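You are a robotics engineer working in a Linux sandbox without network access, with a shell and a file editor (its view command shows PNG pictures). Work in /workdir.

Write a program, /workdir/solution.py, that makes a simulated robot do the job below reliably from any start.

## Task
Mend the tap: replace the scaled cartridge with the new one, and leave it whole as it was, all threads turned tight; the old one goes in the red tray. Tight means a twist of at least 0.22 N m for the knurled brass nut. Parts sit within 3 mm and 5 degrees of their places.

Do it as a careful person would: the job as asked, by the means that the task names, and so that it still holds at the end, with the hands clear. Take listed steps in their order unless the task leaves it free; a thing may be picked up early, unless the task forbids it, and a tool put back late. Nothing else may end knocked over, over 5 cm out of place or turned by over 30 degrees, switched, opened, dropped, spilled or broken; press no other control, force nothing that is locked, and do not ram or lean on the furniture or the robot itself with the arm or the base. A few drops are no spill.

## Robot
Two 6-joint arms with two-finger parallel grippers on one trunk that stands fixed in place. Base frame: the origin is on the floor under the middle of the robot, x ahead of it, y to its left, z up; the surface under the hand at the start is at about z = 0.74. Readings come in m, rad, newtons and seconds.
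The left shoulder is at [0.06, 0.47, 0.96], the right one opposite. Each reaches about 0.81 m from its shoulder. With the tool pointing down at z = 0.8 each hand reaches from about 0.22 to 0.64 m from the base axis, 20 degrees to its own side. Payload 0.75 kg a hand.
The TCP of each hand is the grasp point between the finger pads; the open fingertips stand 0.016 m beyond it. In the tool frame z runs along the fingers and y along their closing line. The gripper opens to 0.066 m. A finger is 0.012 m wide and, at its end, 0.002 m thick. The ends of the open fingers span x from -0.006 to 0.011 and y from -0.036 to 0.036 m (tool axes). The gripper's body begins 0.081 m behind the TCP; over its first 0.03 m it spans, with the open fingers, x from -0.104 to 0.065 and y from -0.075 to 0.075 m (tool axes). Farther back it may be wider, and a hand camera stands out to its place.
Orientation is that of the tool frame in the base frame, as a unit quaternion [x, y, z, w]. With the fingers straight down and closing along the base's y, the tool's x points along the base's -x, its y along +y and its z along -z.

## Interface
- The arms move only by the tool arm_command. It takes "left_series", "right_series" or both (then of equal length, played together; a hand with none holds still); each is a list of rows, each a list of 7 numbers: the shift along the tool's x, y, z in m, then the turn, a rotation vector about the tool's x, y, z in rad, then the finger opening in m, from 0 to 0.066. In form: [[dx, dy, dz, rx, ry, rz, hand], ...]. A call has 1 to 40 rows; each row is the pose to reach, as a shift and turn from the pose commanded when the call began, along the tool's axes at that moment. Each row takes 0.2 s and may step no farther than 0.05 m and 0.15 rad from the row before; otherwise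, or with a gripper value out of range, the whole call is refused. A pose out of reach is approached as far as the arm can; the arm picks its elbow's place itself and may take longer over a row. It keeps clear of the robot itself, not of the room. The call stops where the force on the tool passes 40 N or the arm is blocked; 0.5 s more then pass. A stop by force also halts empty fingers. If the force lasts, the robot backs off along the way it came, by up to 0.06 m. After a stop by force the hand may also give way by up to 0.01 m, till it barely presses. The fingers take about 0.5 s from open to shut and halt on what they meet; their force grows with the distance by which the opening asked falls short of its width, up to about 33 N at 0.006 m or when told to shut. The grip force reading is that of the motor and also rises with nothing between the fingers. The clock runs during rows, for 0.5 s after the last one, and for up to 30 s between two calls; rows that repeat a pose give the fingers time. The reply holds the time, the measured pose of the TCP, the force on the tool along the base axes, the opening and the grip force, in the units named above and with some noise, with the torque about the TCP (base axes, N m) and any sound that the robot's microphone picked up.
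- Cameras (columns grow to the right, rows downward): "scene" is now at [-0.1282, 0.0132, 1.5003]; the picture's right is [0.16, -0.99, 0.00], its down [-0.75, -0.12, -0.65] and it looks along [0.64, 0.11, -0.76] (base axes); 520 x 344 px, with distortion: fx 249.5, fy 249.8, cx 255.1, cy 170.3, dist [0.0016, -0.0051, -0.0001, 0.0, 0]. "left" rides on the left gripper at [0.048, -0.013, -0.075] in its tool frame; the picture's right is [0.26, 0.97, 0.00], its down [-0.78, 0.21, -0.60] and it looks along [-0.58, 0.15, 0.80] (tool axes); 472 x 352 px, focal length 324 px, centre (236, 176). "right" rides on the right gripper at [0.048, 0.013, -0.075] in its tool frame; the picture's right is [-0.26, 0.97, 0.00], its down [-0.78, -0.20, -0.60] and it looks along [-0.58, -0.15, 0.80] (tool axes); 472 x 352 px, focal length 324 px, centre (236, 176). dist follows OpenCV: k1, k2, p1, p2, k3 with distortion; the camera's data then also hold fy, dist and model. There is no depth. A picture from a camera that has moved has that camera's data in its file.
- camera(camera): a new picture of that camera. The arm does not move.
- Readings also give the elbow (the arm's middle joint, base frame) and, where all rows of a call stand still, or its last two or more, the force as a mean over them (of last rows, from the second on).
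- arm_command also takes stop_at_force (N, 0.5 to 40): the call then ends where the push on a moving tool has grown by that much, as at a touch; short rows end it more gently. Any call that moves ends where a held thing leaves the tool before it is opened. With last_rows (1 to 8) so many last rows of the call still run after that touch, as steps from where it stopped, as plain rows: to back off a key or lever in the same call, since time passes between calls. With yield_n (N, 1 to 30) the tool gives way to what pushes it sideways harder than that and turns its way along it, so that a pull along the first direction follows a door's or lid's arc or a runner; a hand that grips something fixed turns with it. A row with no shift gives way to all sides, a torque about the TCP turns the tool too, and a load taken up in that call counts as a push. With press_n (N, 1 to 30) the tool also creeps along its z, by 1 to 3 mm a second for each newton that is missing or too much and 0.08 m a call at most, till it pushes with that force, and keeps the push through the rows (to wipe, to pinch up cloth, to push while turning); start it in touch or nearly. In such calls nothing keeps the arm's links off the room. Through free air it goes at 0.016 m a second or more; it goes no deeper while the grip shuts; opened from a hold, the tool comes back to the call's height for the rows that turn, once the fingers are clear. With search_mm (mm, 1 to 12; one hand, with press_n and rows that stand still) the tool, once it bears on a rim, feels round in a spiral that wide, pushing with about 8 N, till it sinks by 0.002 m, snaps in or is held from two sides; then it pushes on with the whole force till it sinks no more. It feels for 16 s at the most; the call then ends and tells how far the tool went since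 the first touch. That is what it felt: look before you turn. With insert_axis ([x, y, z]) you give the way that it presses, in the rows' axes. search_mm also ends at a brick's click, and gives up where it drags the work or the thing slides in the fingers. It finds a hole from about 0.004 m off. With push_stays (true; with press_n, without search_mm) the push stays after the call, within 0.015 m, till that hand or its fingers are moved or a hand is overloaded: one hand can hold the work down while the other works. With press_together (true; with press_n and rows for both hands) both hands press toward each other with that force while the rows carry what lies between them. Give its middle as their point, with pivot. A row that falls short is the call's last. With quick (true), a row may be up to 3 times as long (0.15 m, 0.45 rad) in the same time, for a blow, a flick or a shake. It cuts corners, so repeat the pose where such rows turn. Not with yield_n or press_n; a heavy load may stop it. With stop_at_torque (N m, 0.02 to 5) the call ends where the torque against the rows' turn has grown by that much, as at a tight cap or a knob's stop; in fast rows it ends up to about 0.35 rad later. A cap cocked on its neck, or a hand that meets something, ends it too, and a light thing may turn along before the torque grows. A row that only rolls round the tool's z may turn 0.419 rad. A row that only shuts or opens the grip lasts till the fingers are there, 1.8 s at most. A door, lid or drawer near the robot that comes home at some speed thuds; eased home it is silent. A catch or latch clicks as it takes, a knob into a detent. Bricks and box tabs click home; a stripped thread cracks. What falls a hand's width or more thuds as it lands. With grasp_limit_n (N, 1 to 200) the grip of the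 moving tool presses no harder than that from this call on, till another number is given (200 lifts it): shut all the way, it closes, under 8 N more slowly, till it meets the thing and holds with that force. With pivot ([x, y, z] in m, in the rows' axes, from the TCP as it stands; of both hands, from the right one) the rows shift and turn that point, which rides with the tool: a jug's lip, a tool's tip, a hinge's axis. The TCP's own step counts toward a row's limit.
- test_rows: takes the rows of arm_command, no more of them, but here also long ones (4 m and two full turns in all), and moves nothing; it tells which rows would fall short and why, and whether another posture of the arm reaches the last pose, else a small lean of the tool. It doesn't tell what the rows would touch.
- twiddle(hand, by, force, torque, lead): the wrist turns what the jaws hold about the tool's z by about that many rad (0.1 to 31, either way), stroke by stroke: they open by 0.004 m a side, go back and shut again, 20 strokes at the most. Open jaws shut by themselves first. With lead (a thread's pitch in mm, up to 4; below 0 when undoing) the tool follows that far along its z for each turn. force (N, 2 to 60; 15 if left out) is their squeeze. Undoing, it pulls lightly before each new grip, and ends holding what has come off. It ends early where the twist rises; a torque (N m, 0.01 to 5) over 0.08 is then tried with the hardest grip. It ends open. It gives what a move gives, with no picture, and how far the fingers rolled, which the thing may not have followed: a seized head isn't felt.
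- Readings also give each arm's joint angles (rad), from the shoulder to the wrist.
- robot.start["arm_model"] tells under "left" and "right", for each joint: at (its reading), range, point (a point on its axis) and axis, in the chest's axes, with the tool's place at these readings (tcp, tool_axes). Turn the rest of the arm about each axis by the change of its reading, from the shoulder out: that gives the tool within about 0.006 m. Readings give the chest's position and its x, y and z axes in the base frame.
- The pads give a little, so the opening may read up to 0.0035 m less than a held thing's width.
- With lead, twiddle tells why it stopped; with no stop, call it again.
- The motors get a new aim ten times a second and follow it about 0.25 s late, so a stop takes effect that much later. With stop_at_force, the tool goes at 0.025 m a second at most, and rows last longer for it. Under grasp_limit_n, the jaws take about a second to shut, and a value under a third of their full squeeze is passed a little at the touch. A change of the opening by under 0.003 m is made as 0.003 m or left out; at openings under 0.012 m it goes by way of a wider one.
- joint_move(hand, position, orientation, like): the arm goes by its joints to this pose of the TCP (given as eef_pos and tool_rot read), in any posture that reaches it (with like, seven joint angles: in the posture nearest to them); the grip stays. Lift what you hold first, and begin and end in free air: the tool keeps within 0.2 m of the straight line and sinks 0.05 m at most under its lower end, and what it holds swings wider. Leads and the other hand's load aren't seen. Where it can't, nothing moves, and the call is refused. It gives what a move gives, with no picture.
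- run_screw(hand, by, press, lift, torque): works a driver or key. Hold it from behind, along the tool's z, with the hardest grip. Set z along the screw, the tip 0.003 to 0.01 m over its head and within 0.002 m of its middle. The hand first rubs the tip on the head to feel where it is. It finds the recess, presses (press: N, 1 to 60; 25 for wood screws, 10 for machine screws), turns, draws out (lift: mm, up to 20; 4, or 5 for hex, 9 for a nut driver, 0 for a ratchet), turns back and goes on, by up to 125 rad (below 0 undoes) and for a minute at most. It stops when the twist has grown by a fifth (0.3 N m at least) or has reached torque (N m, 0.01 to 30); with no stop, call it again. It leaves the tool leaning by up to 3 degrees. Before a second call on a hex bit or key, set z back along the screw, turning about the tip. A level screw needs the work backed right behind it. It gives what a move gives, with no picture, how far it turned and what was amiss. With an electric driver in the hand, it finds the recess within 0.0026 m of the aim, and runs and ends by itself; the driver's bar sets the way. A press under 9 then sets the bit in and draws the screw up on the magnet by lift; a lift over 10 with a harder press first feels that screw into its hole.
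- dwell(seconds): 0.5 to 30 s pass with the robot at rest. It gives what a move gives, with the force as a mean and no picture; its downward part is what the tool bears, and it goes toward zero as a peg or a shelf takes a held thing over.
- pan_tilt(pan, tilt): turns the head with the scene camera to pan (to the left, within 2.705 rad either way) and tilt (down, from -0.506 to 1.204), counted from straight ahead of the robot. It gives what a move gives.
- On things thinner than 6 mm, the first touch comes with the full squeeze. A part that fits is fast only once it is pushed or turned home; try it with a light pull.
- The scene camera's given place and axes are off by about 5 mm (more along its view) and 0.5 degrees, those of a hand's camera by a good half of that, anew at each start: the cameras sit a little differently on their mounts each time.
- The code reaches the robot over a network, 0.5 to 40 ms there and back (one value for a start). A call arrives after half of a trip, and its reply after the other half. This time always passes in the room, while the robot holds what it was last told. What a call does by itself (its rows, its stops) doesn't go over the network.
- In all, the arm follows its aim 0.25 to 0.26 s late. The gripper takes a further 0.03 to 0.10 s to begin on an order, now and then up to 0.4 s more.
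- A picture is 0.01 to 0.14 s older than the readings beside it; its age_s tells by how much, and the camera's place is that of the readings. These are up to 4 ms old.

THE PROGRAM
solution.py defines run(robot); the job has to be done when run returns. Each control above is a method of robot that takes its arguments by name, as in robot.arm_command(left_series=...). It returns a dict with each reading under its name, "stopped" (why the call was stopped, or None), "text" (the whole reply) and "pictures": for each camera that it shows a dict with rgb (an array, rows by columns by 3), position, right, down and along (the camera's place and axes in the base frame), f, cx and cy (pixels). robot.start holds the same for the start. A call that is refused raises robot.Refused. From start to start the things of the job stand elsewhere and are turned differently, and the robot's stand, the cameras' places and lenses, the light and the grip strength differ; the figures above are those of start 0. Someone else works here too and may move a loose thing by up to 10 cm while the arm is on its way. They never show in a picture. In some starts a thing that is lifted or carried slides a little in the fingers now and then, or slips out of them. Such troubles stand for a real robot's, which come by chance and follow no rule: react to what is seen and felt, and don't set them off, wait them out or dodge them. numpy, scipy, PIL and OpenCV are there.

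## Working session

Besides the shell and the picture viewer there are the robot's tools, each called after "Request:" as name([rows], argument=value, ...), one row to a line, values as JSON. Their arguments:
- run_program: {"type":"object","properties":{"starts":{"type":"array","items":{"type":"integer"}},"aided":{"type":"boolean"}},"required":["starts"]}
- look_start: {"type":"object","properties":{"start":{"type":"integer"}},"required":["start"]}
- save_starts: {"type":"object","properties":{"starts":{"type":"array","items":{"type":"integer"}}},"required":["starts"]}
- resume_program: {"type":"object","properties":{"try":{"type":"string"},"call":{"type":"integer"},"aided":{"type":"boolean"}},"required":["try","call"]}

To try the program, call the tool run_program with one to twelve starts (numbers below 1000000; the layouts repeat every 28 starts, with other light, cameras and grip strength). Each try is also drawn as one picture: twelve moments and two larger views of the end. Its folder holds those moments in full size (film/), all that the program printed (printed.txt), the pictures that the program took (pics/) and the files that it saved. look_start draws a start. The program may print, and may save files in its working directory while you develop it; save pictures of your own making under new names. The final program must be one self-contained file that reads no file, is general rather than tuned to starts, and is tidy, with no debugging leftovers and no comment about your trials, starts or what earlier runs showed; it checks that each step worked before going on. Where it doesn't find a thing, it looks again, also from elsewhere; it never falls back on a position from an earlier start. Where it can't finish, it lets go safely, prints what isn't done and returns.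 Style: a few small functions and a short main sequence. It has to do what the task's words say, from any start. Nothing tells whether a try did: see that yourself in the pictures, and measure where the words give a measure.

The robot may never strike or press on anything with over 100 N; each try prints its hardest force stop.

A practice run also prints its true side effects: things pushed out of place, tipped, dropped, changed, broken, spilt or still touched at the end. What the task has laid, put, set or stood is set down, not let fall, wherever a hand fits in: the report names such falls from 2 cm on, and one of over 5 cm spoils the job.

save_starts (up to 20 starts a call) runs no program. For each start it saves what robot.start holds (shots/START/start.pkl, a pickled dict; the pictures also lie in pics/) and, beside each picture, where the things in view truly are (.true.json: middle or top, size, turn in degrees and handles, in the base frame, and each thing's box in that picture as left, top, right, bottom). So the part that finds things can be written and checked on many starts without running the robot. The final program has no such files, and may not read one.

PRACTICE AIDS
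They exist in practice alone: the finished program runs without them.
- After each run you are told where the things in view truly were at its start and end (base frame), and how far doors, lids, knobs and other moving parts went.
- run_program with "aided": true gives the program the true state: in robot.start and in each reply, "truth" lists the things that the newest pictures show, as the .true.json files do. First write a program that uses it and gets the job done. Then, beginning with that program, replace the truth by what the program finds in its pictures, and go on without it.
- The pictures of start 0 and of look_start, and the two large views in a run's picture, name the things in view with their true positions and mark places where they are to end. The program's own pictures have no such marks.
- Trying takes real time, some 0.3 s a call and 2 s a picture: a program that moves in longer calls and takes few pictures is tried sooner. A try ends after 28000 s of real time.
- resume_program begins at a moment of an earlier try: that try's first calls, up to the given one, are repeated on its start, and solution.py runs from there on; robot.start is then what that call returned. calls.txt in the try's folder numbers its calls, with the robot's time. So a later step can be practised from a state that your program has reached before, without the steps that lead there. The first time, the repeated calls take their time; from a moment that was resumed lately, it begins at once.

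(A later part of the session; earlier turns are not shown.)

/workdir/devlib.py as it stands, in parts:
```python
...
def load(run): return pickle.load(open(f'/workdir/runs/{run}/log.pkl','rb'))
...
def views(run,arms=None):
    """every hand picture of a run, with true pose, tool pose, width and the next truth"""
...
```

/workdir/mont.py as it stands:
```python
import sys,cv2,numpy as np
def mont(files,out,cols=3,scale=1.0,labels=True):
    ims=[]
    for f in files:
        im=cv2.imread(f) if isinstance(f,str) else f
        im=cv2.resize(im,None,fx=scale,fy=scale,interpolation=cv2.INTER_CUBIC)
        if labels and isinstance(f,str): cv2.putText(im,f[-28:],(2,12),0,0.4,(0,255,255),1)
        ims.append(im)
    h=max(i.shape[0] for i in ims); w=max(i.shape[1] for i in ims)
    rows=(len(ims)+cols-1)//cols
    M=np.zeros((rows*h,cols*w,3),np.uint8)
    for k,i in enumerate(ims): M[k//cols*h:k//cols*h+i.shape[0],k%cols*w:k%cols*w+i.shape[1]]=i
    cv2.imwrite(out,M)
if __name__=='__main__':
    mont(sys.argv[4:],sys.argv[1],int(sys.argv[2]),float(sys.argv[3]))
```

```bash
cd /workdir && for r in 012 013 016 019 020 021; do echo == $r; cat runs/${r}_start0/printed.txt | cut -c1-220 | head -40; ls runs/${r}_start0/pics | wc -l; done
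```

```text
== 012
down t61.2 p[  0.1  -0.8 133.6] tilt[-0.  -0.2] yaw0.2 F[ 1.6 -3.4  4.2] M[0.25 0.16 0.01] w66.1 ff0.1 err[ 0.1 -0.8  1.6] [-0.2  0.   0.2]
shut t62.5 p[  0.3  -0.4 132.5] tilt[ 0.1 -0.3] yaw0.2 F[  9.9 -13.2  13.7] M[0.37 0.26 0.  ] w46.8 ff33.6 err[ 0.3 -0.4  0.5] [-0.3 -0.1  0.2]
CP lever_held 52
pull t63.6 p[  0.2  -0.6 132.8] tilt[-0.2  0.1] yaw0.2 F[-12.   14.6  -4.9] M[-0.68 -0.17  0.13] w46.8 ff32.8 err[ 0.2 -0.6 -3.2] [0.1 0.2 0.2]
pull t64.7 p[  0.3  -0.4 132.7] tilt[-0.1  0.2] yaw0.2 F[  3.6  -3.8 -11.1] M[-0.6  -0.17  0.12] w46.8 ff33.1 err[ 0.3 -0.4 -7.3] [0.2 0.1 0.2]
pull t65.8 p[  0.1   0.4 140.8] tilt[-0.   0.4] yaw-0.2 F[ 1.   0.8 -8.5] M[-0.29 -0.19 -0.01] w46.8 ff32.4 err[ 0.1  0.4 -3.2] [ 0.4  0.  -0.2] heard: pop
pull t67.0 p[ -0.    0.3 144.1] tilt[-0.2  0.3] yaw0.1 F[ 0.7 -1.6 -7.9] M[-0.19 -0.31 -0.03] w46.8 ff32.9 err[-0.   0.3 -3.9] [0.3 0.2 0.1]
pull t68.1 p[ -0.1   0.9 147.4] tilt[-0.2  0.3] yaw0.1 F[ 1.9 -3.1 -7.4] M[-0.26 -0.12  0.02] w46.8 ff33.0 err[-0.1  0.9 -4.6] [0.3 0.2 0.1]
pull t69.2 p[ -0.3   1.1 151.3] tilt[-0.2  0.3] yaw0.1 F[-0.   0.2 -7.1] M[-0.25 -0.18  0.  ] w46.8 ff33.2 err[-0.3  1.1 -4.7] [0.3 0.2 0.1]
pull t70.3 p[ -0.3   1.  155.8] tilt[-0.2  0.4] yaw0.1 F[ 0.6 -0.7 -7.8] M[-0.22 -0.15  0.04] w46.8 ff33.4 err[-0.3  1.  -4.2] [0.4 0.2 0.1]
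pull t71.4 p[ -0.    0.6 160.3] tilt[-0.2  0.3] yaw0.1 F[ 0.1 -0.6 -7.1] M[-0.23 -0.16  0.03] w46.8 ff33.7 err[-0.   0.6 -3.7] [0.3 0.2 0.1]
pull t72.5 p[  0.1   0.6 165. ] tilt[-0.2  0.3] yaw0.1 F[ 0.6  0.1 -7.5] M[-0.2  -0.15  0.  ] w46.8 ff33.2 err[ 0.1  0.6 -3. ] [0.3 0.2 0.1]
pull t73.6 p[ -0.2  -0.1 172.5] tilt[-0.3  0.1] yaw-0.1 F[-0.9  1.4 -6.8] M[-0.18 -0.22  0.03] w46.8 ff32.7 err[-0.2 -0.1  0.5] [ 0.1  0.3 -0.1]
CP lever_off 63
[{'name': 'new cartridge', 'centre': [0.29, -0.004, 0.774], 'size': [0.035, 0.038, 0.068], 'yaw': 75.0, 'tilt': 0, 'foot_top_z': [0.74, 0.808]}, {'name': 'chrome shroud', 'centre': [0.412, 0.03, 0.831], 'size': [0.052, 0
12
== 013
over t78.6 p[ 61.3 149.3  40.2] tilt[ 0.3 -0. ] yaw-90.1 F[ 2.3 -1.4  2.4] M[0.13 0.29 0.03] w46.8 ff32.5 err[ 1.3 -0.7  0.2] [-0.  -0.3 -0.1]
touch t80.7 p[ 61.9 148.9  18.5] tilt[ 0.3 -0.2] yaw-90.1 F[0.3 0.  4.1] M[-0.04 -0.08 -0.01] w46.8 ff33.1 err[ 1.9 -1.1 13.5] [-0.2 -0.3 -0.2] STOP stopped in row 8 (left hand): the force on the tool changed by as much 
open t82.4 p[ 61.6 148.5  18.5] tilt[ 0.2 -0.3] yaw-90.3 F[ 0.  -1.1 -0.3] M[-0.05 -0.1   0.01] w65.8 ff0.0
up t84.1 p[ 63.2 149.5 110.1] tilt[ 1.1 -0.5] yaw-89.9 F[-0.7 -0.  -7.6] M[-0.19 -0.24  0.05] w65.8 ff0.1
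tap t88.1 p[  0.5  -0.9 192.6] tilt[ 1.2 -0.9] yaw0.1 F[-14.   19.   -4.4] M[-0.19 -0.21  0.  ] w65.8 ff0.0
    [('new cartridge', [-122.0, -34.0, 34.0], 75.0, 0, [0.035, 0.038, 0.068]), ('chrome shroud', [0.0, 0.0, 91.0], -90.0, 0, [0.052, 0.052, 0.041]), ('tap lever', [62.0, 183.0, 12.0], 180.0, 0, [0.048, 0.116, 0.025]), ('
CP lever_down 72
down t90.4 p[  0.9  -4.3 114.3] tilt[ 1.2 -0.9] yaw-0.0 F[ 2.3 -1.5  3.7] M[ 0.27  0.18 -0.01] w65.8 ff0.0 err[ 0.9 -4.3 14.3] [-0.9 -1.2 -0. ]
shut t91.7 p[  1.9  -0.9 112.8] tilt[ 1.1 -0.3] yaw0.2 F[ 4.3 -4.6 12.9] M[ 0.38  0.14 -0.05] w51.2 ff32.9 err[ 1.9 -0.9 12.8] [-0.3 -1.1  0.2]
CP shroud_held 76
pull t92.8 p[  1.8  -0.8 112.9] tilt[ 1.  -0.4] yaw0.1 F[-13.4  15.7   0.1] M[-0.18 -0.28  0.  ] w51.2 ff32.7 err[ 1.8 -0.8  8.9] [-0.4 -1.   0.1]
pull t94.0 p[  1.7  -0.8 113. ] tilt[ 0.7 -0.2] yaw0.2 F[-13.4  17.1  -7. ] M[-0.49 -0.34 -0.02] w51.2 ff33.2 err[ 1.7 -0.8  5. ] [-0.2 -0.7  0.2]
pull t95.1 p[  1.7  -0.8 113.1] tilt[ 0.6 -0.1] yaw0.2 F[-12.9  15.2  -9.3] M[-0.45 -0.4   0.  ] w51.2 ff33.4 err[ 1.7 -0.8  1.1] [-0.1 -0.6  0.2]
pull t96.2 p[  2.3  -1.5 125.9] tilt[ 0.7 -0.4] yaw0.2 F[-0.8  0.8 -6.4] M[-0.1  -0.24 -0.01] w51.2 ff33.5 err[ 2.3 -1.5  9.9] [-0.4 -0.7  0.2] heard: pop
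pull t97.3 p[  2.2  -1.4 125.7] tilt[ 0.7 -0.4] yaw0.2 F[ 5.7 -7.9  2.7] M[0.24 0.23 0.01] w51.2 ff32.9 err[ 2.2 -1.4  5.7] [-0.4 -0.7  0.2]
pull t98.4 p[  1.    0.2 127.1] tilt[0.4 0.2] yaw0.1 F[-1.2  1.8 -1.5] M[-0.13 -0.04  0.03] w51.2 ff32.7 err[1.  0.2 3.1] [ 0.2 -0.4  0.1]
pull t99.5 p[  0.9   0.6 135.6] tilt[ 0.6 -0.2] yaw0.2 F[ 2.2 -3.7 -5.9] M[-0.24 -0.2   0.01] w51.2 ff32.7 err[0.9 0.6 7.6] [-0.2 -0.6  0.2]
    [('new cartridge', [-122.0, -34.0, 34.0], 75.0, 0, [0.035, 0.038, 0.068]), ('knurled brass nut', [0.0, 0.0, 88.0], -90.0, 0, [0.046, 0.046, 0.031]), ('chrome shroud', [1.0, -1.0, 114.0], -90.0, 1, [0.052, 0.052, 0.04
16
== 016
pulled t185.8 p[  1.    2.5 166.7] tilt[-0.1  0.8] yaw95.5 F[-9.1 11.  -4.2] M[-0.27 -0.1   0.01] w45.6 ff32.8 err[ 1.   2.5 -8.3] [0.7 0.2 0. ]
over t190.5 p[  2.4 309.6  45.4] tilt[ 0.  -0.3] yaw0.2 F[ 2.3 -1.2  4.8] M[ 0.1   0.23 -0.02] w45.6 ff32.7 err[ 2.4 -0.4  0.4] [-0.3 -0.   0.2]
touch t192.9 p[  3.1 309.3  19.3] tilt[ 0.2 -0.4] yaw0.3 F[ 0.4 -0.3  3.9] M[ 0.04 -0.24  0.  ] w45.6 ff32.6 err[ 3.1 -0.7 14.3] [-0.4 -0.2  0.3] stopped in row 9 (left hand): the force on the tool changed by as much as 
open t194.7 p[  3.  309.1  19.3] tilt[ 0.2 -0.4] yaw0.3 F[ 1.9 -1.3  0.1] M[ 0.08  0.19 -0.08] w65.5 ff0.1
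sync t195.4 p[  2.9 309.2  19.4] tilt[ 0.1 -0.4] yaw0.3 F[-2.2  0.7 -1.1] M[ 0.04  0.09 -0.01] w65.5 ff0.1
up t196.9 p[  0.6 310.2 104.3] tilt[-0.  0.] yaw0.3 F[ 0.5  0.7 -7.3] M[-0.16 -0.25  0.  ] w65.5 ff0.1 err[ 0.6  0.2 -0.7] [0.  0.  0.3]
tap t201.1 p[ -0.6   0.8 179.7] tilt[-0.2  0.3] yaw-0.0 F[-8.1 10.  -1.2] M[ 0.19  0.06 -0.03] w65.5 ff0.1
    [('new cartridge', [-122.0, -34.0, 34.0], 75.0, 0), ('knurled brass nut', [3.0, 310.0, 16.0], -87.0, 0), ('chrome shroud', [-142.0, 83.0, 21.0], -90.0, 0), ('tap lever', [61.0, 183.0, 12.0], -180.0, 0), ('scaled cart
CP nut_down 149
down t203.7 p[ -0.5  -2.3 106.4] tilt[-0.1 -0. ] yaw-0.0 F[ 2.4 -2.7  5.4] M[0.28 0.13 0.01] w65.5 ff0.0 err[-0.5 -2.3  1.4] [-0.   0.1 -0. ]
shut t205.1 p[ -0.1  -1.7 105.3] tilt[0.  0.1] yaw-0.0 F[ 5.2 -6.   9. ] M[ 0.24  0.23 -0.01] w33.3 ff32.9
pull t206.2 p[ -0.1  -1.3 105.3] tilt[-0.3 -0.2] yaw-0.0 F[ 10.4 -16.2  -6.6] M[-0.1  -0.19  0.07] w33.3 ff32.7 err[-0.1 -1.3 -3.7] [-0.2  0.3 -0. ]
pull t207.3 p[ -0.1  -1.2 105.4] tilt[-0.3 -0.1] yaw-0.0 F[  2.1  -4.5 -12.3] M[-0.49 -0.26 -0.05] w33.3 ff33.0 err[-0.1 -1.2 -7.6] [-0.1  0.3 -0. ]
pull t208.4 p[ -1.   -0.  106.2] tilt[-0.6  0.2] yaw0.1 F[ -1.2   0.7 -17.4] M[-0.53 -0.24 -0.04] w33.3 ff32.9 err[ -1.   -0.  -10.8] [0.2 0.6 0.1]
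pull t209.5 p[ -1.3  -0.1 107.2] tilt[-0.6  0.3] yaw0.1 F[  3.6  -6.8 -17.7] M[-0.36 -0.06  0.04] w33.3 ff32.9 err[ -1.3  -0.1 -13.8] [0.3 0.6 0.1]
pull t210.6 p[ -1.9   0.5 109.6] tilt[-0.9  0.6] yaw0.1 F[ -1.8  -0.8 -20.2] M[-0.58 -0.24  0.02] w33.6 ff32.8 err[ -1.9   0.5 -15.4] [0.6 0.9 0.1]
pull t211.8 p[ -2.5   0.4 111.1] tilt[-1.   0.7] yaw0.1 F[ -1.1  -0.5 -22.6] M[-0.56 -0.22  0.07] w33.6 ff32.7 err[ -2.5   0.4 -17.9] [0.7 1.  0.1]
pull t212.9 p[ -2.1   1.  114. ] tilt[-1.  1.] yaw0.1 F[ -4.7   5.2 -24.9] M[-0.46 -0.2   0.02] w33.6 ff32.7 err[ -2.1   1.  -19. ] [1.  1.  0.1]
pull t214.3 p[ -0.4   0.1 135.7] tilt[-0.2  0.2] yaw-0.1 F[ 5.5 -7.7  2. ] M[ 0.31  0.15 -0.01] w7.8 ff32.8 err[-0.4  0.1 -1.3] [ 0.2  0.2 -0.1] stopped in row 3 (left hand): the held thing left the tool; the commanded p
    [('new cartridge', [-122.0, -34.0, 34.0], 75.0, 0), ('knurled brass nut', [3.0, 310.0, 16.0], -87.0, 0), ('chrome shroud', [-142.0, 83.0, 21.0], -90.0, 0), ('tap lever', [61.0, 183.0, 12.0], -180.0, 0), ('scaled cart
CP old_out 165
over t219.0 p[-61.9 199.5  70.3] tilt[0.  0.2] yaw-0.0 F[ 0.2 -0.4 27.1] M[ 0.24  0.34 -0.05] w7.8 ff32.6 err[ 1.1 -0.5  0.3] [ 0.2 -0.  -0. ]
touch t220.1 p[-61.5 199.5  69.1] tilt[0.1 0.3] yaw-0.0 F[-0.6  0.1  0.3] M[-0.27 -0.42  0.01] w7.8 ff32.9 err[ 1.5 -0.5 39.1] [ 0.3 -0.1 -0. ] stopped in row 3 (left hand): the force on the tool changed by as much as wa
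open t221.7 p[-62.  199.5  69.2] tilt[0.  0.3] yaw0.2 F[ 3.2 -2.8 -0.1] M[0.12 0.15 0.  ] w66.1 ff0.1
sync t222.4 p[-62.  199.5  69.2] tilt[0.  0.3] yaw0.1 F[-2.8  4.  -1.5] M[-0.11 -0.23 -0.01] w66.1 ff0.0
up t224.1 p[-62.1 200.4 179.2] tilt[-0.1  0.2] yaw0.3 F[ 0.8 -1.1 -6.1] M[-0.16 -0.26 -0.02] w66.1 ff0.1 err[ 0.9  0.4 -0.8] [0.2 0.1 0.3]
    [('new cartridge', [-122.0, -34.0, 34.0], 75.0, 0), ('knurled brass nut', [3.0, 310.0, 16.0], -87.0, 0), ('chrome shroud', [-142.0, 83.0, 21.0], -90.0, 0), ('tap lever', [61.0, 183.0, 12.0], -180.0, 0), ('scaled cart
CP old_down 173
CP parked 189
38
== 019
down t289.7 p[-122.6  -34.6   68.3] tilt[ 0.2 -0.2] yaw164.9 F[ 2.3 -1.6  3.2] M[0.28 0.11 0.  ] w30.0 ff0.1 err[ 0.8 -1.   1.3] [-0.2 -0.2 -0.1]
shut t291.1 p[-122.8  -34.7   67.7] tilt[ 0.1 -0.3] yaw164.9 F[ 2.7 -6.4  5.3] M[ 0.34  0.04 -0.03] w7.8 ff33.0
([-123.0, -32.0, 135.0], 75.0, 0)
over t299.3 p[  0.5   0.5 174.5] tilt[-0.1  0.1] yaw-0.0 F[-13.9  16.5  -4.6] M[-0.2  -0.17 -0.03] w7.8 ff32.8
([-2.0, 1.0, 142.0], -90.0, 1)
CP new_held 216
push t300.5 p[  1.    0.2 155.9] tilt[ 0.1 -0. ] yaw0.1 F[ 15.7 -18.5   0.5] M[ 0.22  0.18 -0.03] w7.8 ff33.4 err[1.  0.2 0.9] [-0.  -0.1  0.1]
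       ([-2.0, 0.0, 123.0], -90.0, 1)
push t301.6 p[  0.9  -0.1 153.5] tilt[ 0.1 -0.1] yaw-0.0 F[ 13.1 -14.9   0.7] M[ 0.24  0.18 -0.02] w7.8 ff33.3 err[ 0.9 -0.1  2.5] [-0.1 -0.1 -0. ]
       ([-2.0, 0.0, 121.0], -90.0, 1)
push t302.7 p[  0.3  -0.6 146.9] tilt[-0.2 -0.1] yaw-0.0 F[ 1.6 -1.9  3.3] M[0.24 0.11 0.  ] w7.8 ff33.4 err[ 0.3 -0.6 -0.1] [-0.1  0.2 -0. ]
       ([-2.0, 0.0, 114.0], -90.0, 1)
push t303.8 p[  0.9  -0.5 145. ] tilt[ 0.2 -0.2] yaw-0.0 F[ 14.9 -17.8   2.7] M[ 0.32  0.21 -0.04] w7.8 ff33.0 err[ 0.9 -0.5  2. ] [-0.2 -0.2 -0. ]
       ([-2.0, 0.0, 112.0], -90.0, 1)
push t304.9 p[  0.9  -0.6 140.6] tilt[ 0.3 -0.3] yaw-0.0 F[ 4.  -3.7  7.8] M[ 0.31  0.29 -0.04] w7.8 ff33.0 err[ 0.9 -0.6  1.6] [-0.3 -0.3 -0. ]
       ([-2.0, 0.0, 108.0], -90.0, 1)
push t306.0 p[  0.7  -0.5 138.1] tilt[ 0.3 -0.4] yaw-0.0 F[ 2.3 -2.8  7.2] M[0.33 0.33 0.01] w7.8 ff33.3 err[ 0.7 -0.5  3.1] [-0.4 -0.3 -0. ]
       ([-2.0, 0.0, 105.0], -90.0, 1)
push t307.1 p[  0.6  -0.4 133.6] tilt[ 0.3 -0.3] yaw-0.0 F[-11.8  14.6   2.4] M[-0.3  -0.17 -0.01] w7.8 ff33.2 err[ 0.6 -0.4  2.6] [-0.3 -0.3 -0. ]
       ([-2.0, 0.0, 101.0], -90.0, 1)
push t308.2 p[  0.7  -0.5 131.2] tilt[ 0.2 -0.2] yaw-0.0 F[-5.8  8.5  5. ] M[0.21 0.16 0.01] w7.8 ff33.2 err[ 0.7 -0.5  4.2] [-0.2 -0.2 -0. ]
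       ([-2.0, 0.0, 98.0], -90.0, 1)
push t309.4 p[  0.8  -1.  128.2] tilt[ 0.1 -0.2] yaw-0.0 F[ 2.  -0.7  8. ] M[ 0.28  0.3  -0.03] w7.8 ff32.8 err[ 0.8 -1.   5.2] [-0.2 -0.1 -0. ]
       ([-2.0, 0.0, 95.0], -90.0, 1)
push t310.5 p[  1.7  -1.  126.8] tilt[ 0.4 -0.4] yaw-0.0 F[ 8.3 -9.6 17.8] M[ 0.28  0.39 -0.01] w7.8 ff33.2 err[ 1.7 -1.   7.8] [-0.4 -0.4 -0. ]
       ([-1.0, 0.0, 94.0], -90.0, 0)
push t311.6 p[  1.8  -0.9 126.8] tilt[ 0.5 -0.4] yaw-0.0 F[ 4.4 -5.5 17.6] M[ 0.37  0.38 -0.01] w7.8 ff33.6 err[ 1.8 -0.9 11.8] [-0.4 -0.5 -0. ]
       ([-1.0, 0.0, 94.0], -90.0, 0)
push t312.7 p[  1.9  -1.1 126.7] tilt[ 0.6 -0.6] yaw-0.0 F[ 5.2 -4.5 22.3] M[ 0.39  0.37 -0.03] w7.8 ff32.6 err[ 1.9 -1.1 15.7] [-0.6 -0.6 -0. ]
       ([-1.0, -1.0, 94.0], -90.0, 0)
push t313.8 p[  1.9  -1.2 126.7] tilt[ 0.7 -0.6] yaw-0.0 F[ 3.4 -1.7 24.7] M[ 0.51  0.43 -0.03] w7.8 ff32.5 err[ 1.9 -1.2 19.7] [-0.6 -0.7 -0. ]
       ([-1.0, -1.0, 94.0], -90.0, 0)
push t314.9 p[  2.1  -1.2 126.4] tilt[ 0.7 -0.8] yaw-0.0 F[ 2.   0.4 27.8] M[ 0.54  0.4  -0.02] w7.8 ff33.2 err[ 2.1 -1.2 23.4] [-0.8 -0.7 -0. ]
       ([-1.0, -1.0, 94.0], -90.0, 0)
open t317.1 p[  1.9  -0.6 126.6] tilt[ 0.7 -0.7] yaw0.1 F[-6.8  9.9 -2.6] M[-0.29 -0.14 -0.03] w30.0 ff0.1
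up t318.9 p[ -0.4   0.5 158.8] tilt[-0.1  0.1] yaw0.1 F[ 1.1 -0.5 -5.1] M[-0.22 -0.21 -0.02] w30.0 ff0.0
    [('new cartridge', [-1.0, -1.0, 94.0], -90.0, 0), ('knurled brass nut', [3.0, 310.0, 16.0], -87.0, 0), ('chrome shroud', [-142.0, 83.0, 21.0], -90.0, 0), ('tap lever', [61.0, 183.0, 12.0], -180.0, 0), ('scaled cartri
CP new_in 235
32
== 020
down t335.9 p[  4.6 309.1  25.4] tilt[ 0.3 -0.1] yaw0.2 F[ 2.6 -0.7  4.9] M[0.08 0.27 0.05] w65.8 ff0.2 err[ 1.6 -0.9  1.4] [-0.1 -0.3  0.2]
shut t337.3 p[  4.4 309.2  25.2] tilt[ 0.2 -0.1] yaw0.2 F[-3.3  0.2  5.5] M[-0.04 -0.02 -0.02] w45.9 ff33.4
over t342.0 p[ -0.2   0.2 168.9] tilt[-0.5  0.1] yaw97.8 F[-14.   17.8  -5.1] M[-0.26 -0.13 -0.02] w45.6 ff33.0
([-1.0, -1.0, 155.0], 9.0, 1)
CP nut_held 250
low t344.2 p[  0.9  -1.1 120.6] tilt[-0.2 -0.1] yaw97.8 F[ 2.3 -3.   3.3] M[ 0.23  0.17 -0.03] w45.6 ff32.5
push t345.3 p[  0.3  -0.8 114. ] tilt[ 0.1 -0.1] yaw97.9 F[ 12.7 -15.7  -2. ] M[0.22 0.22 0.  ] w45.6 ff32.5 err[ 0.3 -0.8  2. ] [-0.1 -0.1 -0.1]
       ([0.0, -2.0, 100.0], 9.0, 2)
push t346.4 p[  0.4  -1.2 109.1] tilt[ 0.2 -0.2] yaw97.9 F[ 2.8 -2.2  3.4] M[ 0.22  0.21 -0.01] w45.6 ff32.1 err[ 0.4 -1.2  0.1] [-0.2 -0.2 -0.1]
       ([-1.0, 0.0, 95.0], 8.0, 1)
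push t347.5 p[  1.   -1.4 106.6] tilt[ 0.3 -0.3] yaw98.0 F[ 5.4 -7.1  7.8] M[ 0.24  0.45 -0.09] w45.6 ff32.4 err[ 1.  -1.4  0.6] [-0.3 -0.3 -0.1]
       ([0.0, 0.0, 93.0], 9.0, 0)
push t348.6 p[  1.2  -1.4 106.5] tilt[ 0.2 -0.4] yaw98.0 F[ 5.3 -7.3 11.1] M[ 0.25  0.04 -0.08] w45.6 ff32.2 err[ 1.2 -1.4  3.5] [-0.4 -0.2  0. ]
       ([0.0, 0.0, 93.0], 9.0, 0)
roll t351.5 p[  0.4  -1.4 105.8] tilt[ 0.1 -0.4] yaw39.1 F[  8.5 -11.4  14. ] M[0.38 0.39 0.1 ] w45.6 ff32.1
       ([0.0, 0.0, 92.0], -50.0, 0)
roll t354.4 p[  0.3  -0.6 105.7] tilt[-0.  -0.4] yaw-20.5 F[ 1.3 -1.3 12.1] M[-0.16  0.01  0.05] w45.4 ff32.0
       ([0.0, 0.0, 92.0], -110.0, 0)
roll t357.4 p[  1.    0.1 105.2] tilt[-0.1 -0.4] yaw-80.2 F[ 7.8 -9.1 12.2] M[0.28 0.46 0.06] w45.4 ff32.6
       ([0.0, 0.0, 92.0], -170.0, 0)
roll t360.3 p[  1.6  -0.2 105. ] tilt[ 0.1 -0.4] yaw-139.6 F[-4.5  5.5  7.8] M[ 0.06 -0.19  0.04] w45.6 ff32.5
       ([0.0, 0.0, 92.0], 131.0, 0)
roll t363.3 p[  1.8  -0.8 104.5] tilt[ 0.1 -0.4] yaw160.7 F[-6.8  6.6  4.2] M[-0.24 -0.23  0.06] w45.4 ff32.4
       ([0.0, 0.0, 92.0], 71.0, 0)
cen t370.2 p[ 1.  -0.3 99.3] tilt[-0.  -0.1] yaw95.5 F[ 3.4 -2.   5.7] M[ 0.2   0.23 -0.01] w59.4 ff0.1 err[ 1.  -0.3  1.3] [-0.1  0.   0.1]
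shut t371.5 p[ 0.9 -0.4 98.5] tilt[-0.  -0.1] yaw95.5 F[ 7.5 -7.3 10. ] M[ 0.23  0.34 -0.03] w45.6 ff33.2
roll t374.4 p[ 1.3 -0.4 98.2] tilt[ 0.1 -0.2] yaw36.3 F[ 11.5 -12.1  12.5] M[0.33 0.45 0.04] w45.6 ff32.9
       ([0.0, 0.0, 91.0], 12.0, 0)
roll t377.4 p[ 1.3 -1.  97.8] tilt[ 0.3 -0.2] yaw-23.0 F[ 10.  -12.   11.4] M[0.18 0.29 0.06] w45.6 ff32.9
       ([0.0, 0.0, 91.0], -47.0, 0)
roll t380.3 p[ 0.8 -1.2 97.6] tilt[ 0.3 -0.1] yaw-82.7 F[-9.3 13.   1. ] M[-0.45  0.18  0.07] w45.6 ff33.6
       ([0.0, 0.0, 91.0], -106.0, 0)
roll t383.2 p[ 0.7 -1.2 96.9] tilt[ 0.4 -0.2] yaw-142.4 F[ 10.3 -13.3  10.6] M[0.3  0.27 0.05] w45.6 ff33.1
       ([0.0, 0.0, 91.0], -166.0, 0)
roll t386.1 p[ 0.5 -0.9 96.5] tilt[ 0.2 -0.2] yaw158.0 F[ 2.4 -2.3  5.8] M[-0.37  0.05  0.07] w45.6 ff33.1
       ([0.0, 0.0, 90.0], 135.0, 0)
cen t393.0 p[ 1.1 -0.8 99.7] tilt[ 0.2 -0.2] yaw94.6 F[ 12.2 -15.5  -2.6] M[0.21 0.21 0.06] w59.6 ff0.0 err[ 1.1 -0.8  1.7] [-0.2 -0.2  0. ]
shut t394.4 p[ 1.  -0.9 99.9] tilt[ 0.1 -0.3] yaw94.5 F[  7.  -11.1   0.6] M[-0.02 -0.25  0.  ] w45.9 ff32.8
roll t397.3 p[ 0.9 -0.9 99.7] tilt[ 0.1 -0.2] yaw35.2 F[ 0.9 -2.3 -0.6] M[-0.38 -0.37  0.08] w45.9 ff32.4
       ([0.0, 0.0, 90.0], 76.0, 0)
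20
== 021
down t453.2 p[-139.8   81.8   31.9] tilt[-0.  -0.1] yaw-0.1 F[ 1.8 -2.8  4.4] M[ 0.25  0.15 -0.04] w65.5 ff0.1 err[ 2.2 -1.2  1.9] [-0.1  0.  -0.1]
shut t454.6 p[-139.7   81.8   31.7] tilt[ 0.1 -0.1] yaw-0.1 F[-1.3  1.5 10.5] M[-0.39 -0.12 -0.06] w51.0 ff32.7
over t458.1 p[  0.1   1.4 174.4] tilt[0.  0.3] yaw0.1 F[-15.   16.9  -3.7] M[-0.21 -0.21  0.01] w51.0 ff33.2
([-3.0, 2.0, 163.0], -90.0, 0)
CP hroud_held 310
low t460.8 p[  1.9  -0.1 122.1] tilt[ 0.3 -0.1] yaw0.1 F[ 3.1 -2.7  5.2] M[ 0.19  0.17 -0.02] w51.0 ff32.7
push t462.0 p[  1.8  -0.5 118.5] tilt[ 0.3 -0.2] yaw-0.1 F[ 4.  -2.5  5. ] M[0.22 0.13 0.03] w51.0 ff33.0 err[ 1.8 -0.5  2.5] [-0.2 -0.3 -0.1]
       ([-1.0, 0.0, 107.0], -90.0, 0)
push t463.1 p[  1.8  -0.3 115.3] tilt[ 0.2 -0.3] yaw-0.1 F[ 4.8 -2.6  4.5] M[ 0.23  0.1  -0.01] w51.0 ff32.8 err[ 1.8 -0.3  2.3] [-0.3 -0.2 -0. ]
       ([-1.0, 0.0, 104.0], -90.0, 1)
push t464.2 p[  1.7  -0.5 112.2] tilt[ 0.2 -0.2] yaw-0.1 F[-0.5  2.6  4. ] M[0.16 0.16 0.01] w51.0 ff32.9 err[ 1.7 -0.5  2.2] [-0.2 -0.2 -0.1]
       ([-1.0, 0.0, 101.0], -90.0, 0)
push t465.3 p[  1.9  -0.6 109.5] tilt[ 0.3 -0.4] yaw-0.0 F[ 3.4 -2.   4.3] M[ 0.22  0.13 -0.02] w51.0 ff33.5 err[ 1.9 -0.6  2.5] [-0.4 -0.3 -0. ]
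       ([-1.0, 0.0, 98.0], -90.0, 1)
push t466.4 p[  1.8  -0.3 106.6] tilt[ 0.3 -0.2] yaw-0.0 F[-5.4  9.   2.3] M[ 0.16  0.15 -0.03] w51.0 ff33.0 err[ 1.8 -0.3  2.6] [-0.2 -0.3 -0. ]
       ([-1.0, 0.0, 95.0], -90.0, 0)
push t467.5 p[  2.1  -0.5 103.1] tilt[ 0.2 -0.2] yaw-0.0 F[ 5.1 -4.   4.5] M[ 0.29  0.11 -0.04] w51.0 ff32.9 err[ 2.1 -0.5  2.1] [-0.2 -0.2 -0. ]
       ([-1.0, 0.0, 92.0], -90.0, 0)
push t468.6 p[  2.3  -1.  103. ] tilt[ 0.3 -0.4] yaw0.0 F[ 2.7 -2.3  8. ] M[ 0.34  0.2  -0.04] w51.0 ff33.2 err[ 2.3 -1.   5. ] [-0.4 -0.3  0. ]
       ([0.0, 0.0, 92.0], -90.0, 1)
push t469.8 p[  2.6  -1.4 102.8] tilt[ 0.4 -0.5] yaw0.0 F[ 7.8 -6.  14.4] M[0.37 0.31 0.01] w51.0 ff33.1 err[ 2.6 -1.4  7.8] [-0.5 -0.4  0. ]
       ([0.0, -1.0, 91.0], -90.0, 1)
push t470.9 p[  2.8  -0.9 101.6] tilt[ 0.4 -0.4] yaw0.0 F[ 5.4 -5.2 17.2] M[ 0.54  0.36 -0.02] w51.0 ff32.1 err[ 2.8 -0.9  9.6] [-0.4 -0.4  0. ] heard: snap
       ([0.0, 0.0, 91.0], -90.0, 0)
push t472.0 p[  2.8  -0.9 101.5] tilt[ 0.5 -0.4] yaw0.0 F[ 6.1 -4.9 20.6] M[ 0.57  0.41 -0.04] w51.0 ff33.1 err[ 2.8 -0.9 12.5] [-0.4 -0.5  0. ]
       ([0.0, 0.0, 91.0], -90.0, 0)
push t473.1 p[  2.8  -1.  101.4] tilt[ 0.6 -0.5] yaw0.0 F[ 3.8 -2.5 23.4] M[0.61 0.45 0.02] w51.0 ff32.8 err[ 2.8 -1.  15.4] [-0.5 -0.6  0. ]
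       ([0.0, 0.0, 91.0], -90.0, 0)
push t474.2 p[  2.8  -1.  101.2] tilt[ 0.6 -0.6] yaw0.0 F[ 3.7 -0.2 25.2] M[ 0.59  0.48 -0.06] w51.0 ff33.2 err[ 2.8 -1.  18.2] [-0.6 -0.6  0. ]
       ([0.0, 0.0, 91.0], -90.0, 0)
push t475.3 p[  3.4  -0.7 100.4] tilt[ 0.8 -0.8] yaw-0.0 F[ 2.8  0.6 24.6] M[ 0.54  0.46 -0.05] w51.0 ff32.9 err[ 3.4 -0.7 20.4] [-0.8 -0.8 -0. ]
       ([0.0, 0.0, 91.0], -90.0, 0)
push t476.4 p[ 3.3 -1.1 99.6] tilt[ 0.8 -0.8] yaw-0.1 F[ 1.1  3.3 26.7] M[ 0.58  0.49 -0.05] w51.0 ff33.0 err[ 3.3 -1.1 22.6] [-0.8 -0.8 -0.1]
       ([0.0, 0.0, 91.0], -90.0, 0)
push t477.7 p[ 3.4 -1.  97.6] tilt[ 1.  -1.2] yaw-0.1 F[-0.3  2.  26.9] M[ 0.65  0.45 -0.08] w51.0 ff32.6 err[ 3.4 -1.  23.6] [-1.2 -1.  -0. ]
       ([0.0, 0.0, 91.0], -90.0, 0)
push t479.1 p[ 3.5 -0.9 96.9] tilt[ 1.2 -1.2] yaw-0.1 F[-1.5  5.2 29.8] M[ 0.69  0.51 -0.08] w51.0 ff32.8 err[ 3.5 -0.9 25.9] [-1.2 -1.2 -0.1]
       ([0.0, 0.0, 91.0], -90.0, 0)
up t482.6 p[ -1.    0.1 179.9] tilt[-0.2  0.2] yaw-0.1 F[-0.2 -0.5 -5.4] M[-0.27 -0.15 -0.02] w66.1 ff0.0
    [('new cartridge', [-1.0, 0.0, 94.0], -90.0, 0), ('knurled brass nut', [0.0, 0.0, 88.0], 11.0, 0), ('chrome shroud', [0.0, 0.0, 91.0], -90.0, 0), ('tap lever', [61.0, 183.0, 12.0], -180.0, 0), ('scaled cartridge', [-
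44
```

```bash
cd /workdir && export OMP_NUM_THREADS=1 && cat > t5.py <<'E'
from devlib import *
for run in ('012','013','016','019','020','021'):
    vs=views(run+'_start0')
    ims=[]
    for i,v in enumerate(vs):
        im=v.rgb[...,::-1].astype(np.uint8).copy(); cv2.putText(im,f'{run} {i} w{v.width*1000:.0f}',(2,14),0,0.5,(0,255,255),1); ims.append(im)
    print(run,len(vs))
    mont(ims,f'v/set{run}.png',5,0.7)
E
python3 t5.py
```

```text
012 5
013 7
016 18
019 15
020 9
021 20
```

View /workdir/v/set016.png

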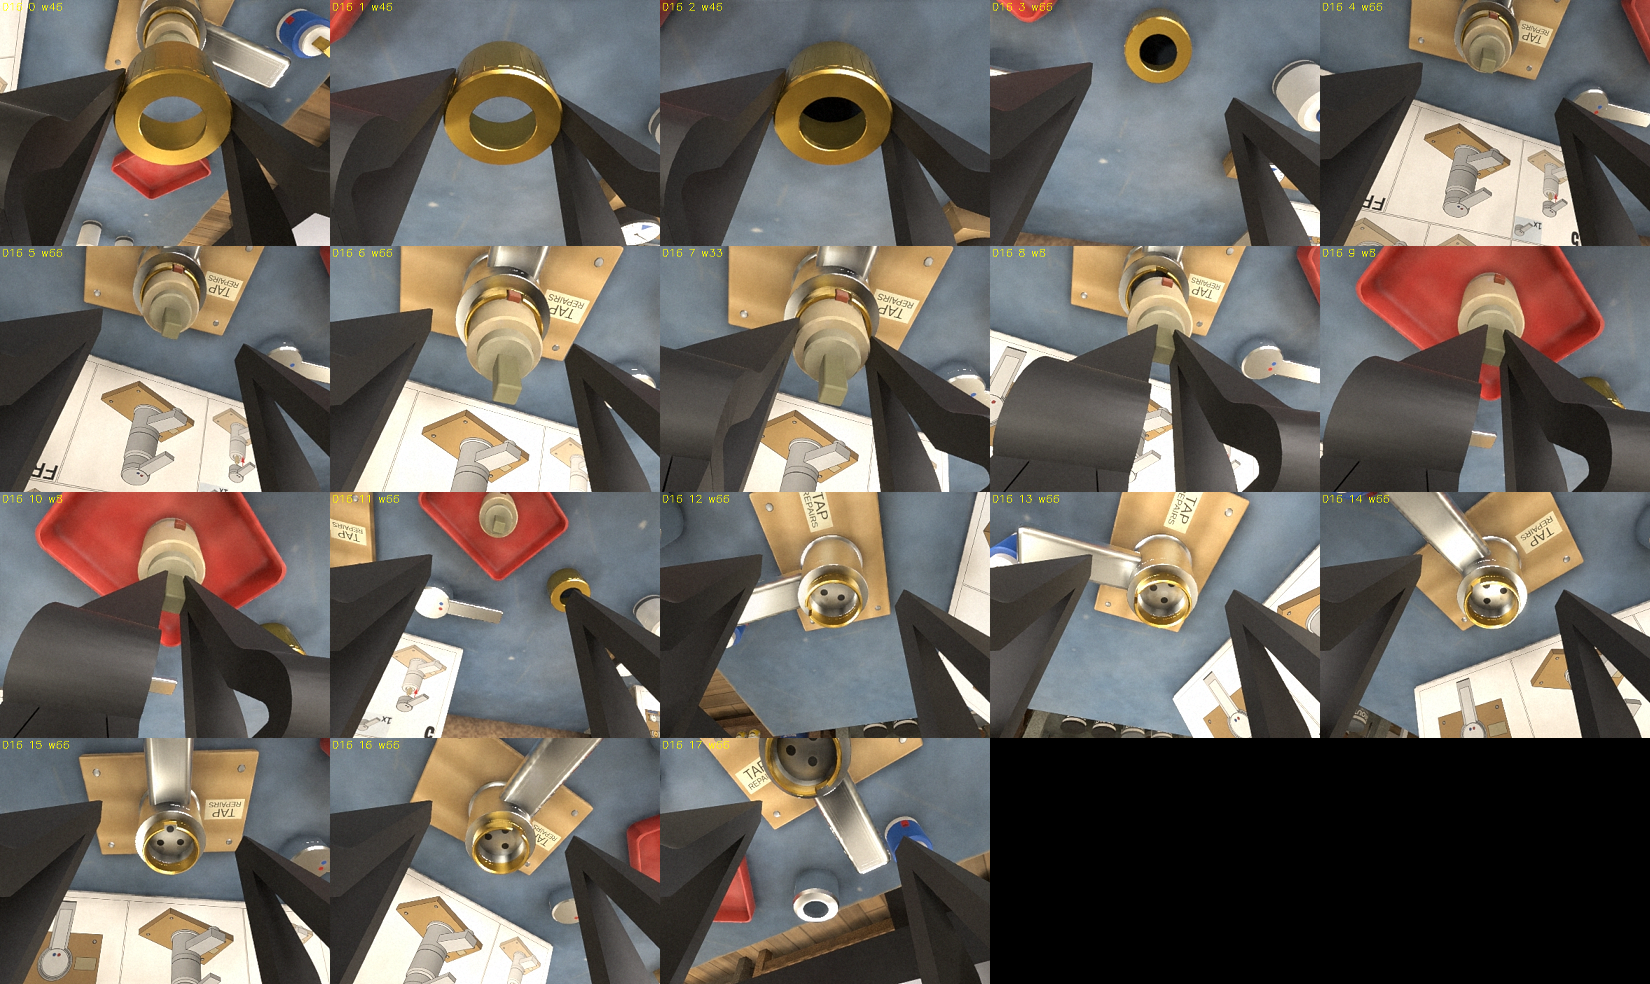

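View /workdir/v/set021.png

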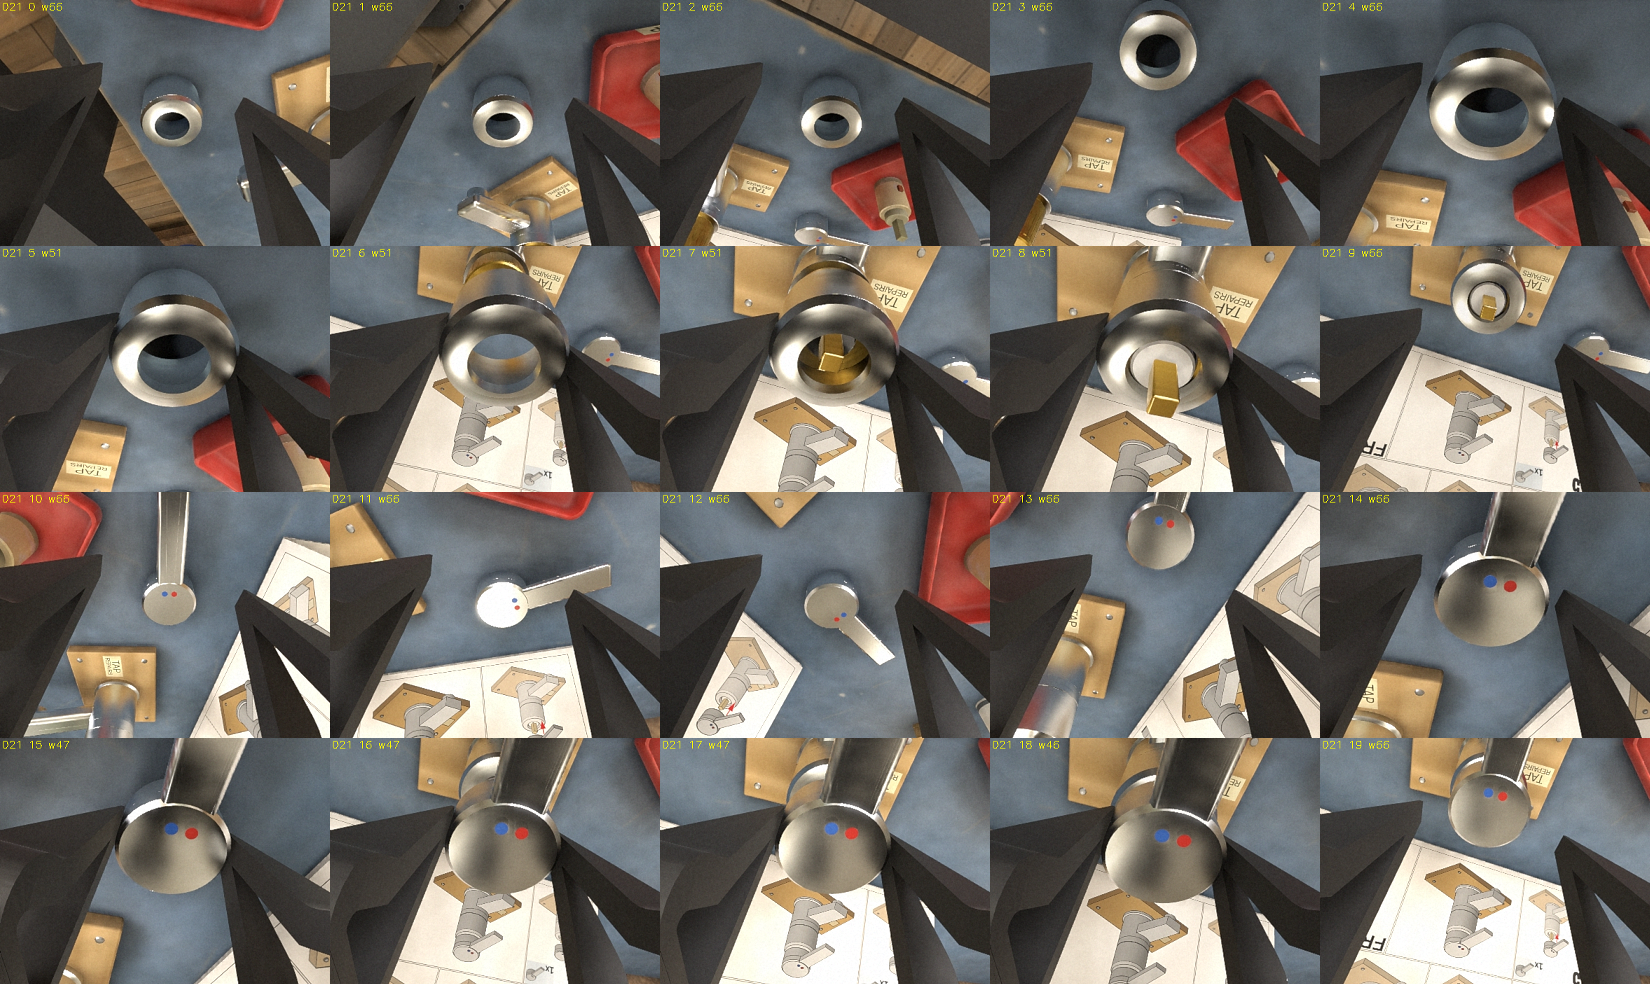

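View /workdir/v/set019.png

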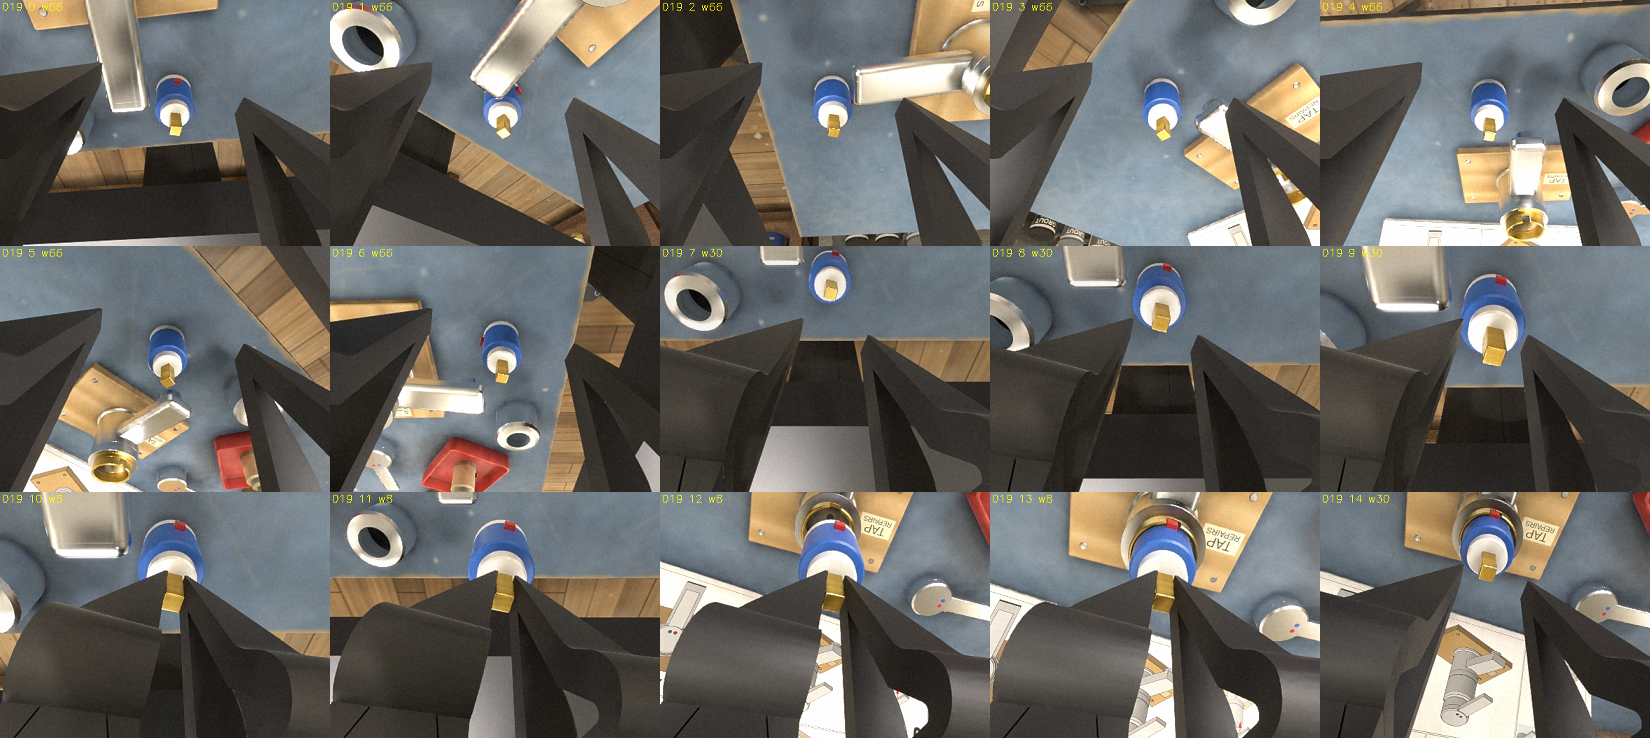

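```bash
cd /workdir && export OMP_NUM_THREADS=1 && cat > t6.py <<'E'
from devlib import *
V={r:views(r+'_start0') for r in ('012','013','016','019','020','021')}
pickle.dump({r:[v.__dict__ for v in vs] for r,vs in V.items()},open('V.pkl','wb'))
def big(v,x0,y0,w,h,s=3):
    return cv2.resize(v.rgb[y0:y0+h,x0:x0+w,::-1].astype(np.uint8),None,fx=s,fy=s,interpolation=cv2.INTER_CUBIC)
mont([big(V['016'][1],136,30,220,220),big(V['021'][5],136,30,220,220),big(V['021'][15],136,20,220,220),big(V['019'][9],126,0,220,220),big(V['019'][10],126,0,220,220),big(V['016'][6],136,20,220,220)],'v/a.png',3,1)
E
python3 t6.py; python3 - <<'E'
import pickle
s=pickle.load(open('/workdir/shots/0/start.pkl','rb'))
print(s['arm_model']['left']['range'])
E
```

```text
[[-3.05433, 3.05433], [-1.81514, 1.22173], [0.0, 0.0], [0.03491, 3.10669], [-3.05433, 3.05433], [-1.8326, 2.19911], [-3.05433, 3.05433]]
```

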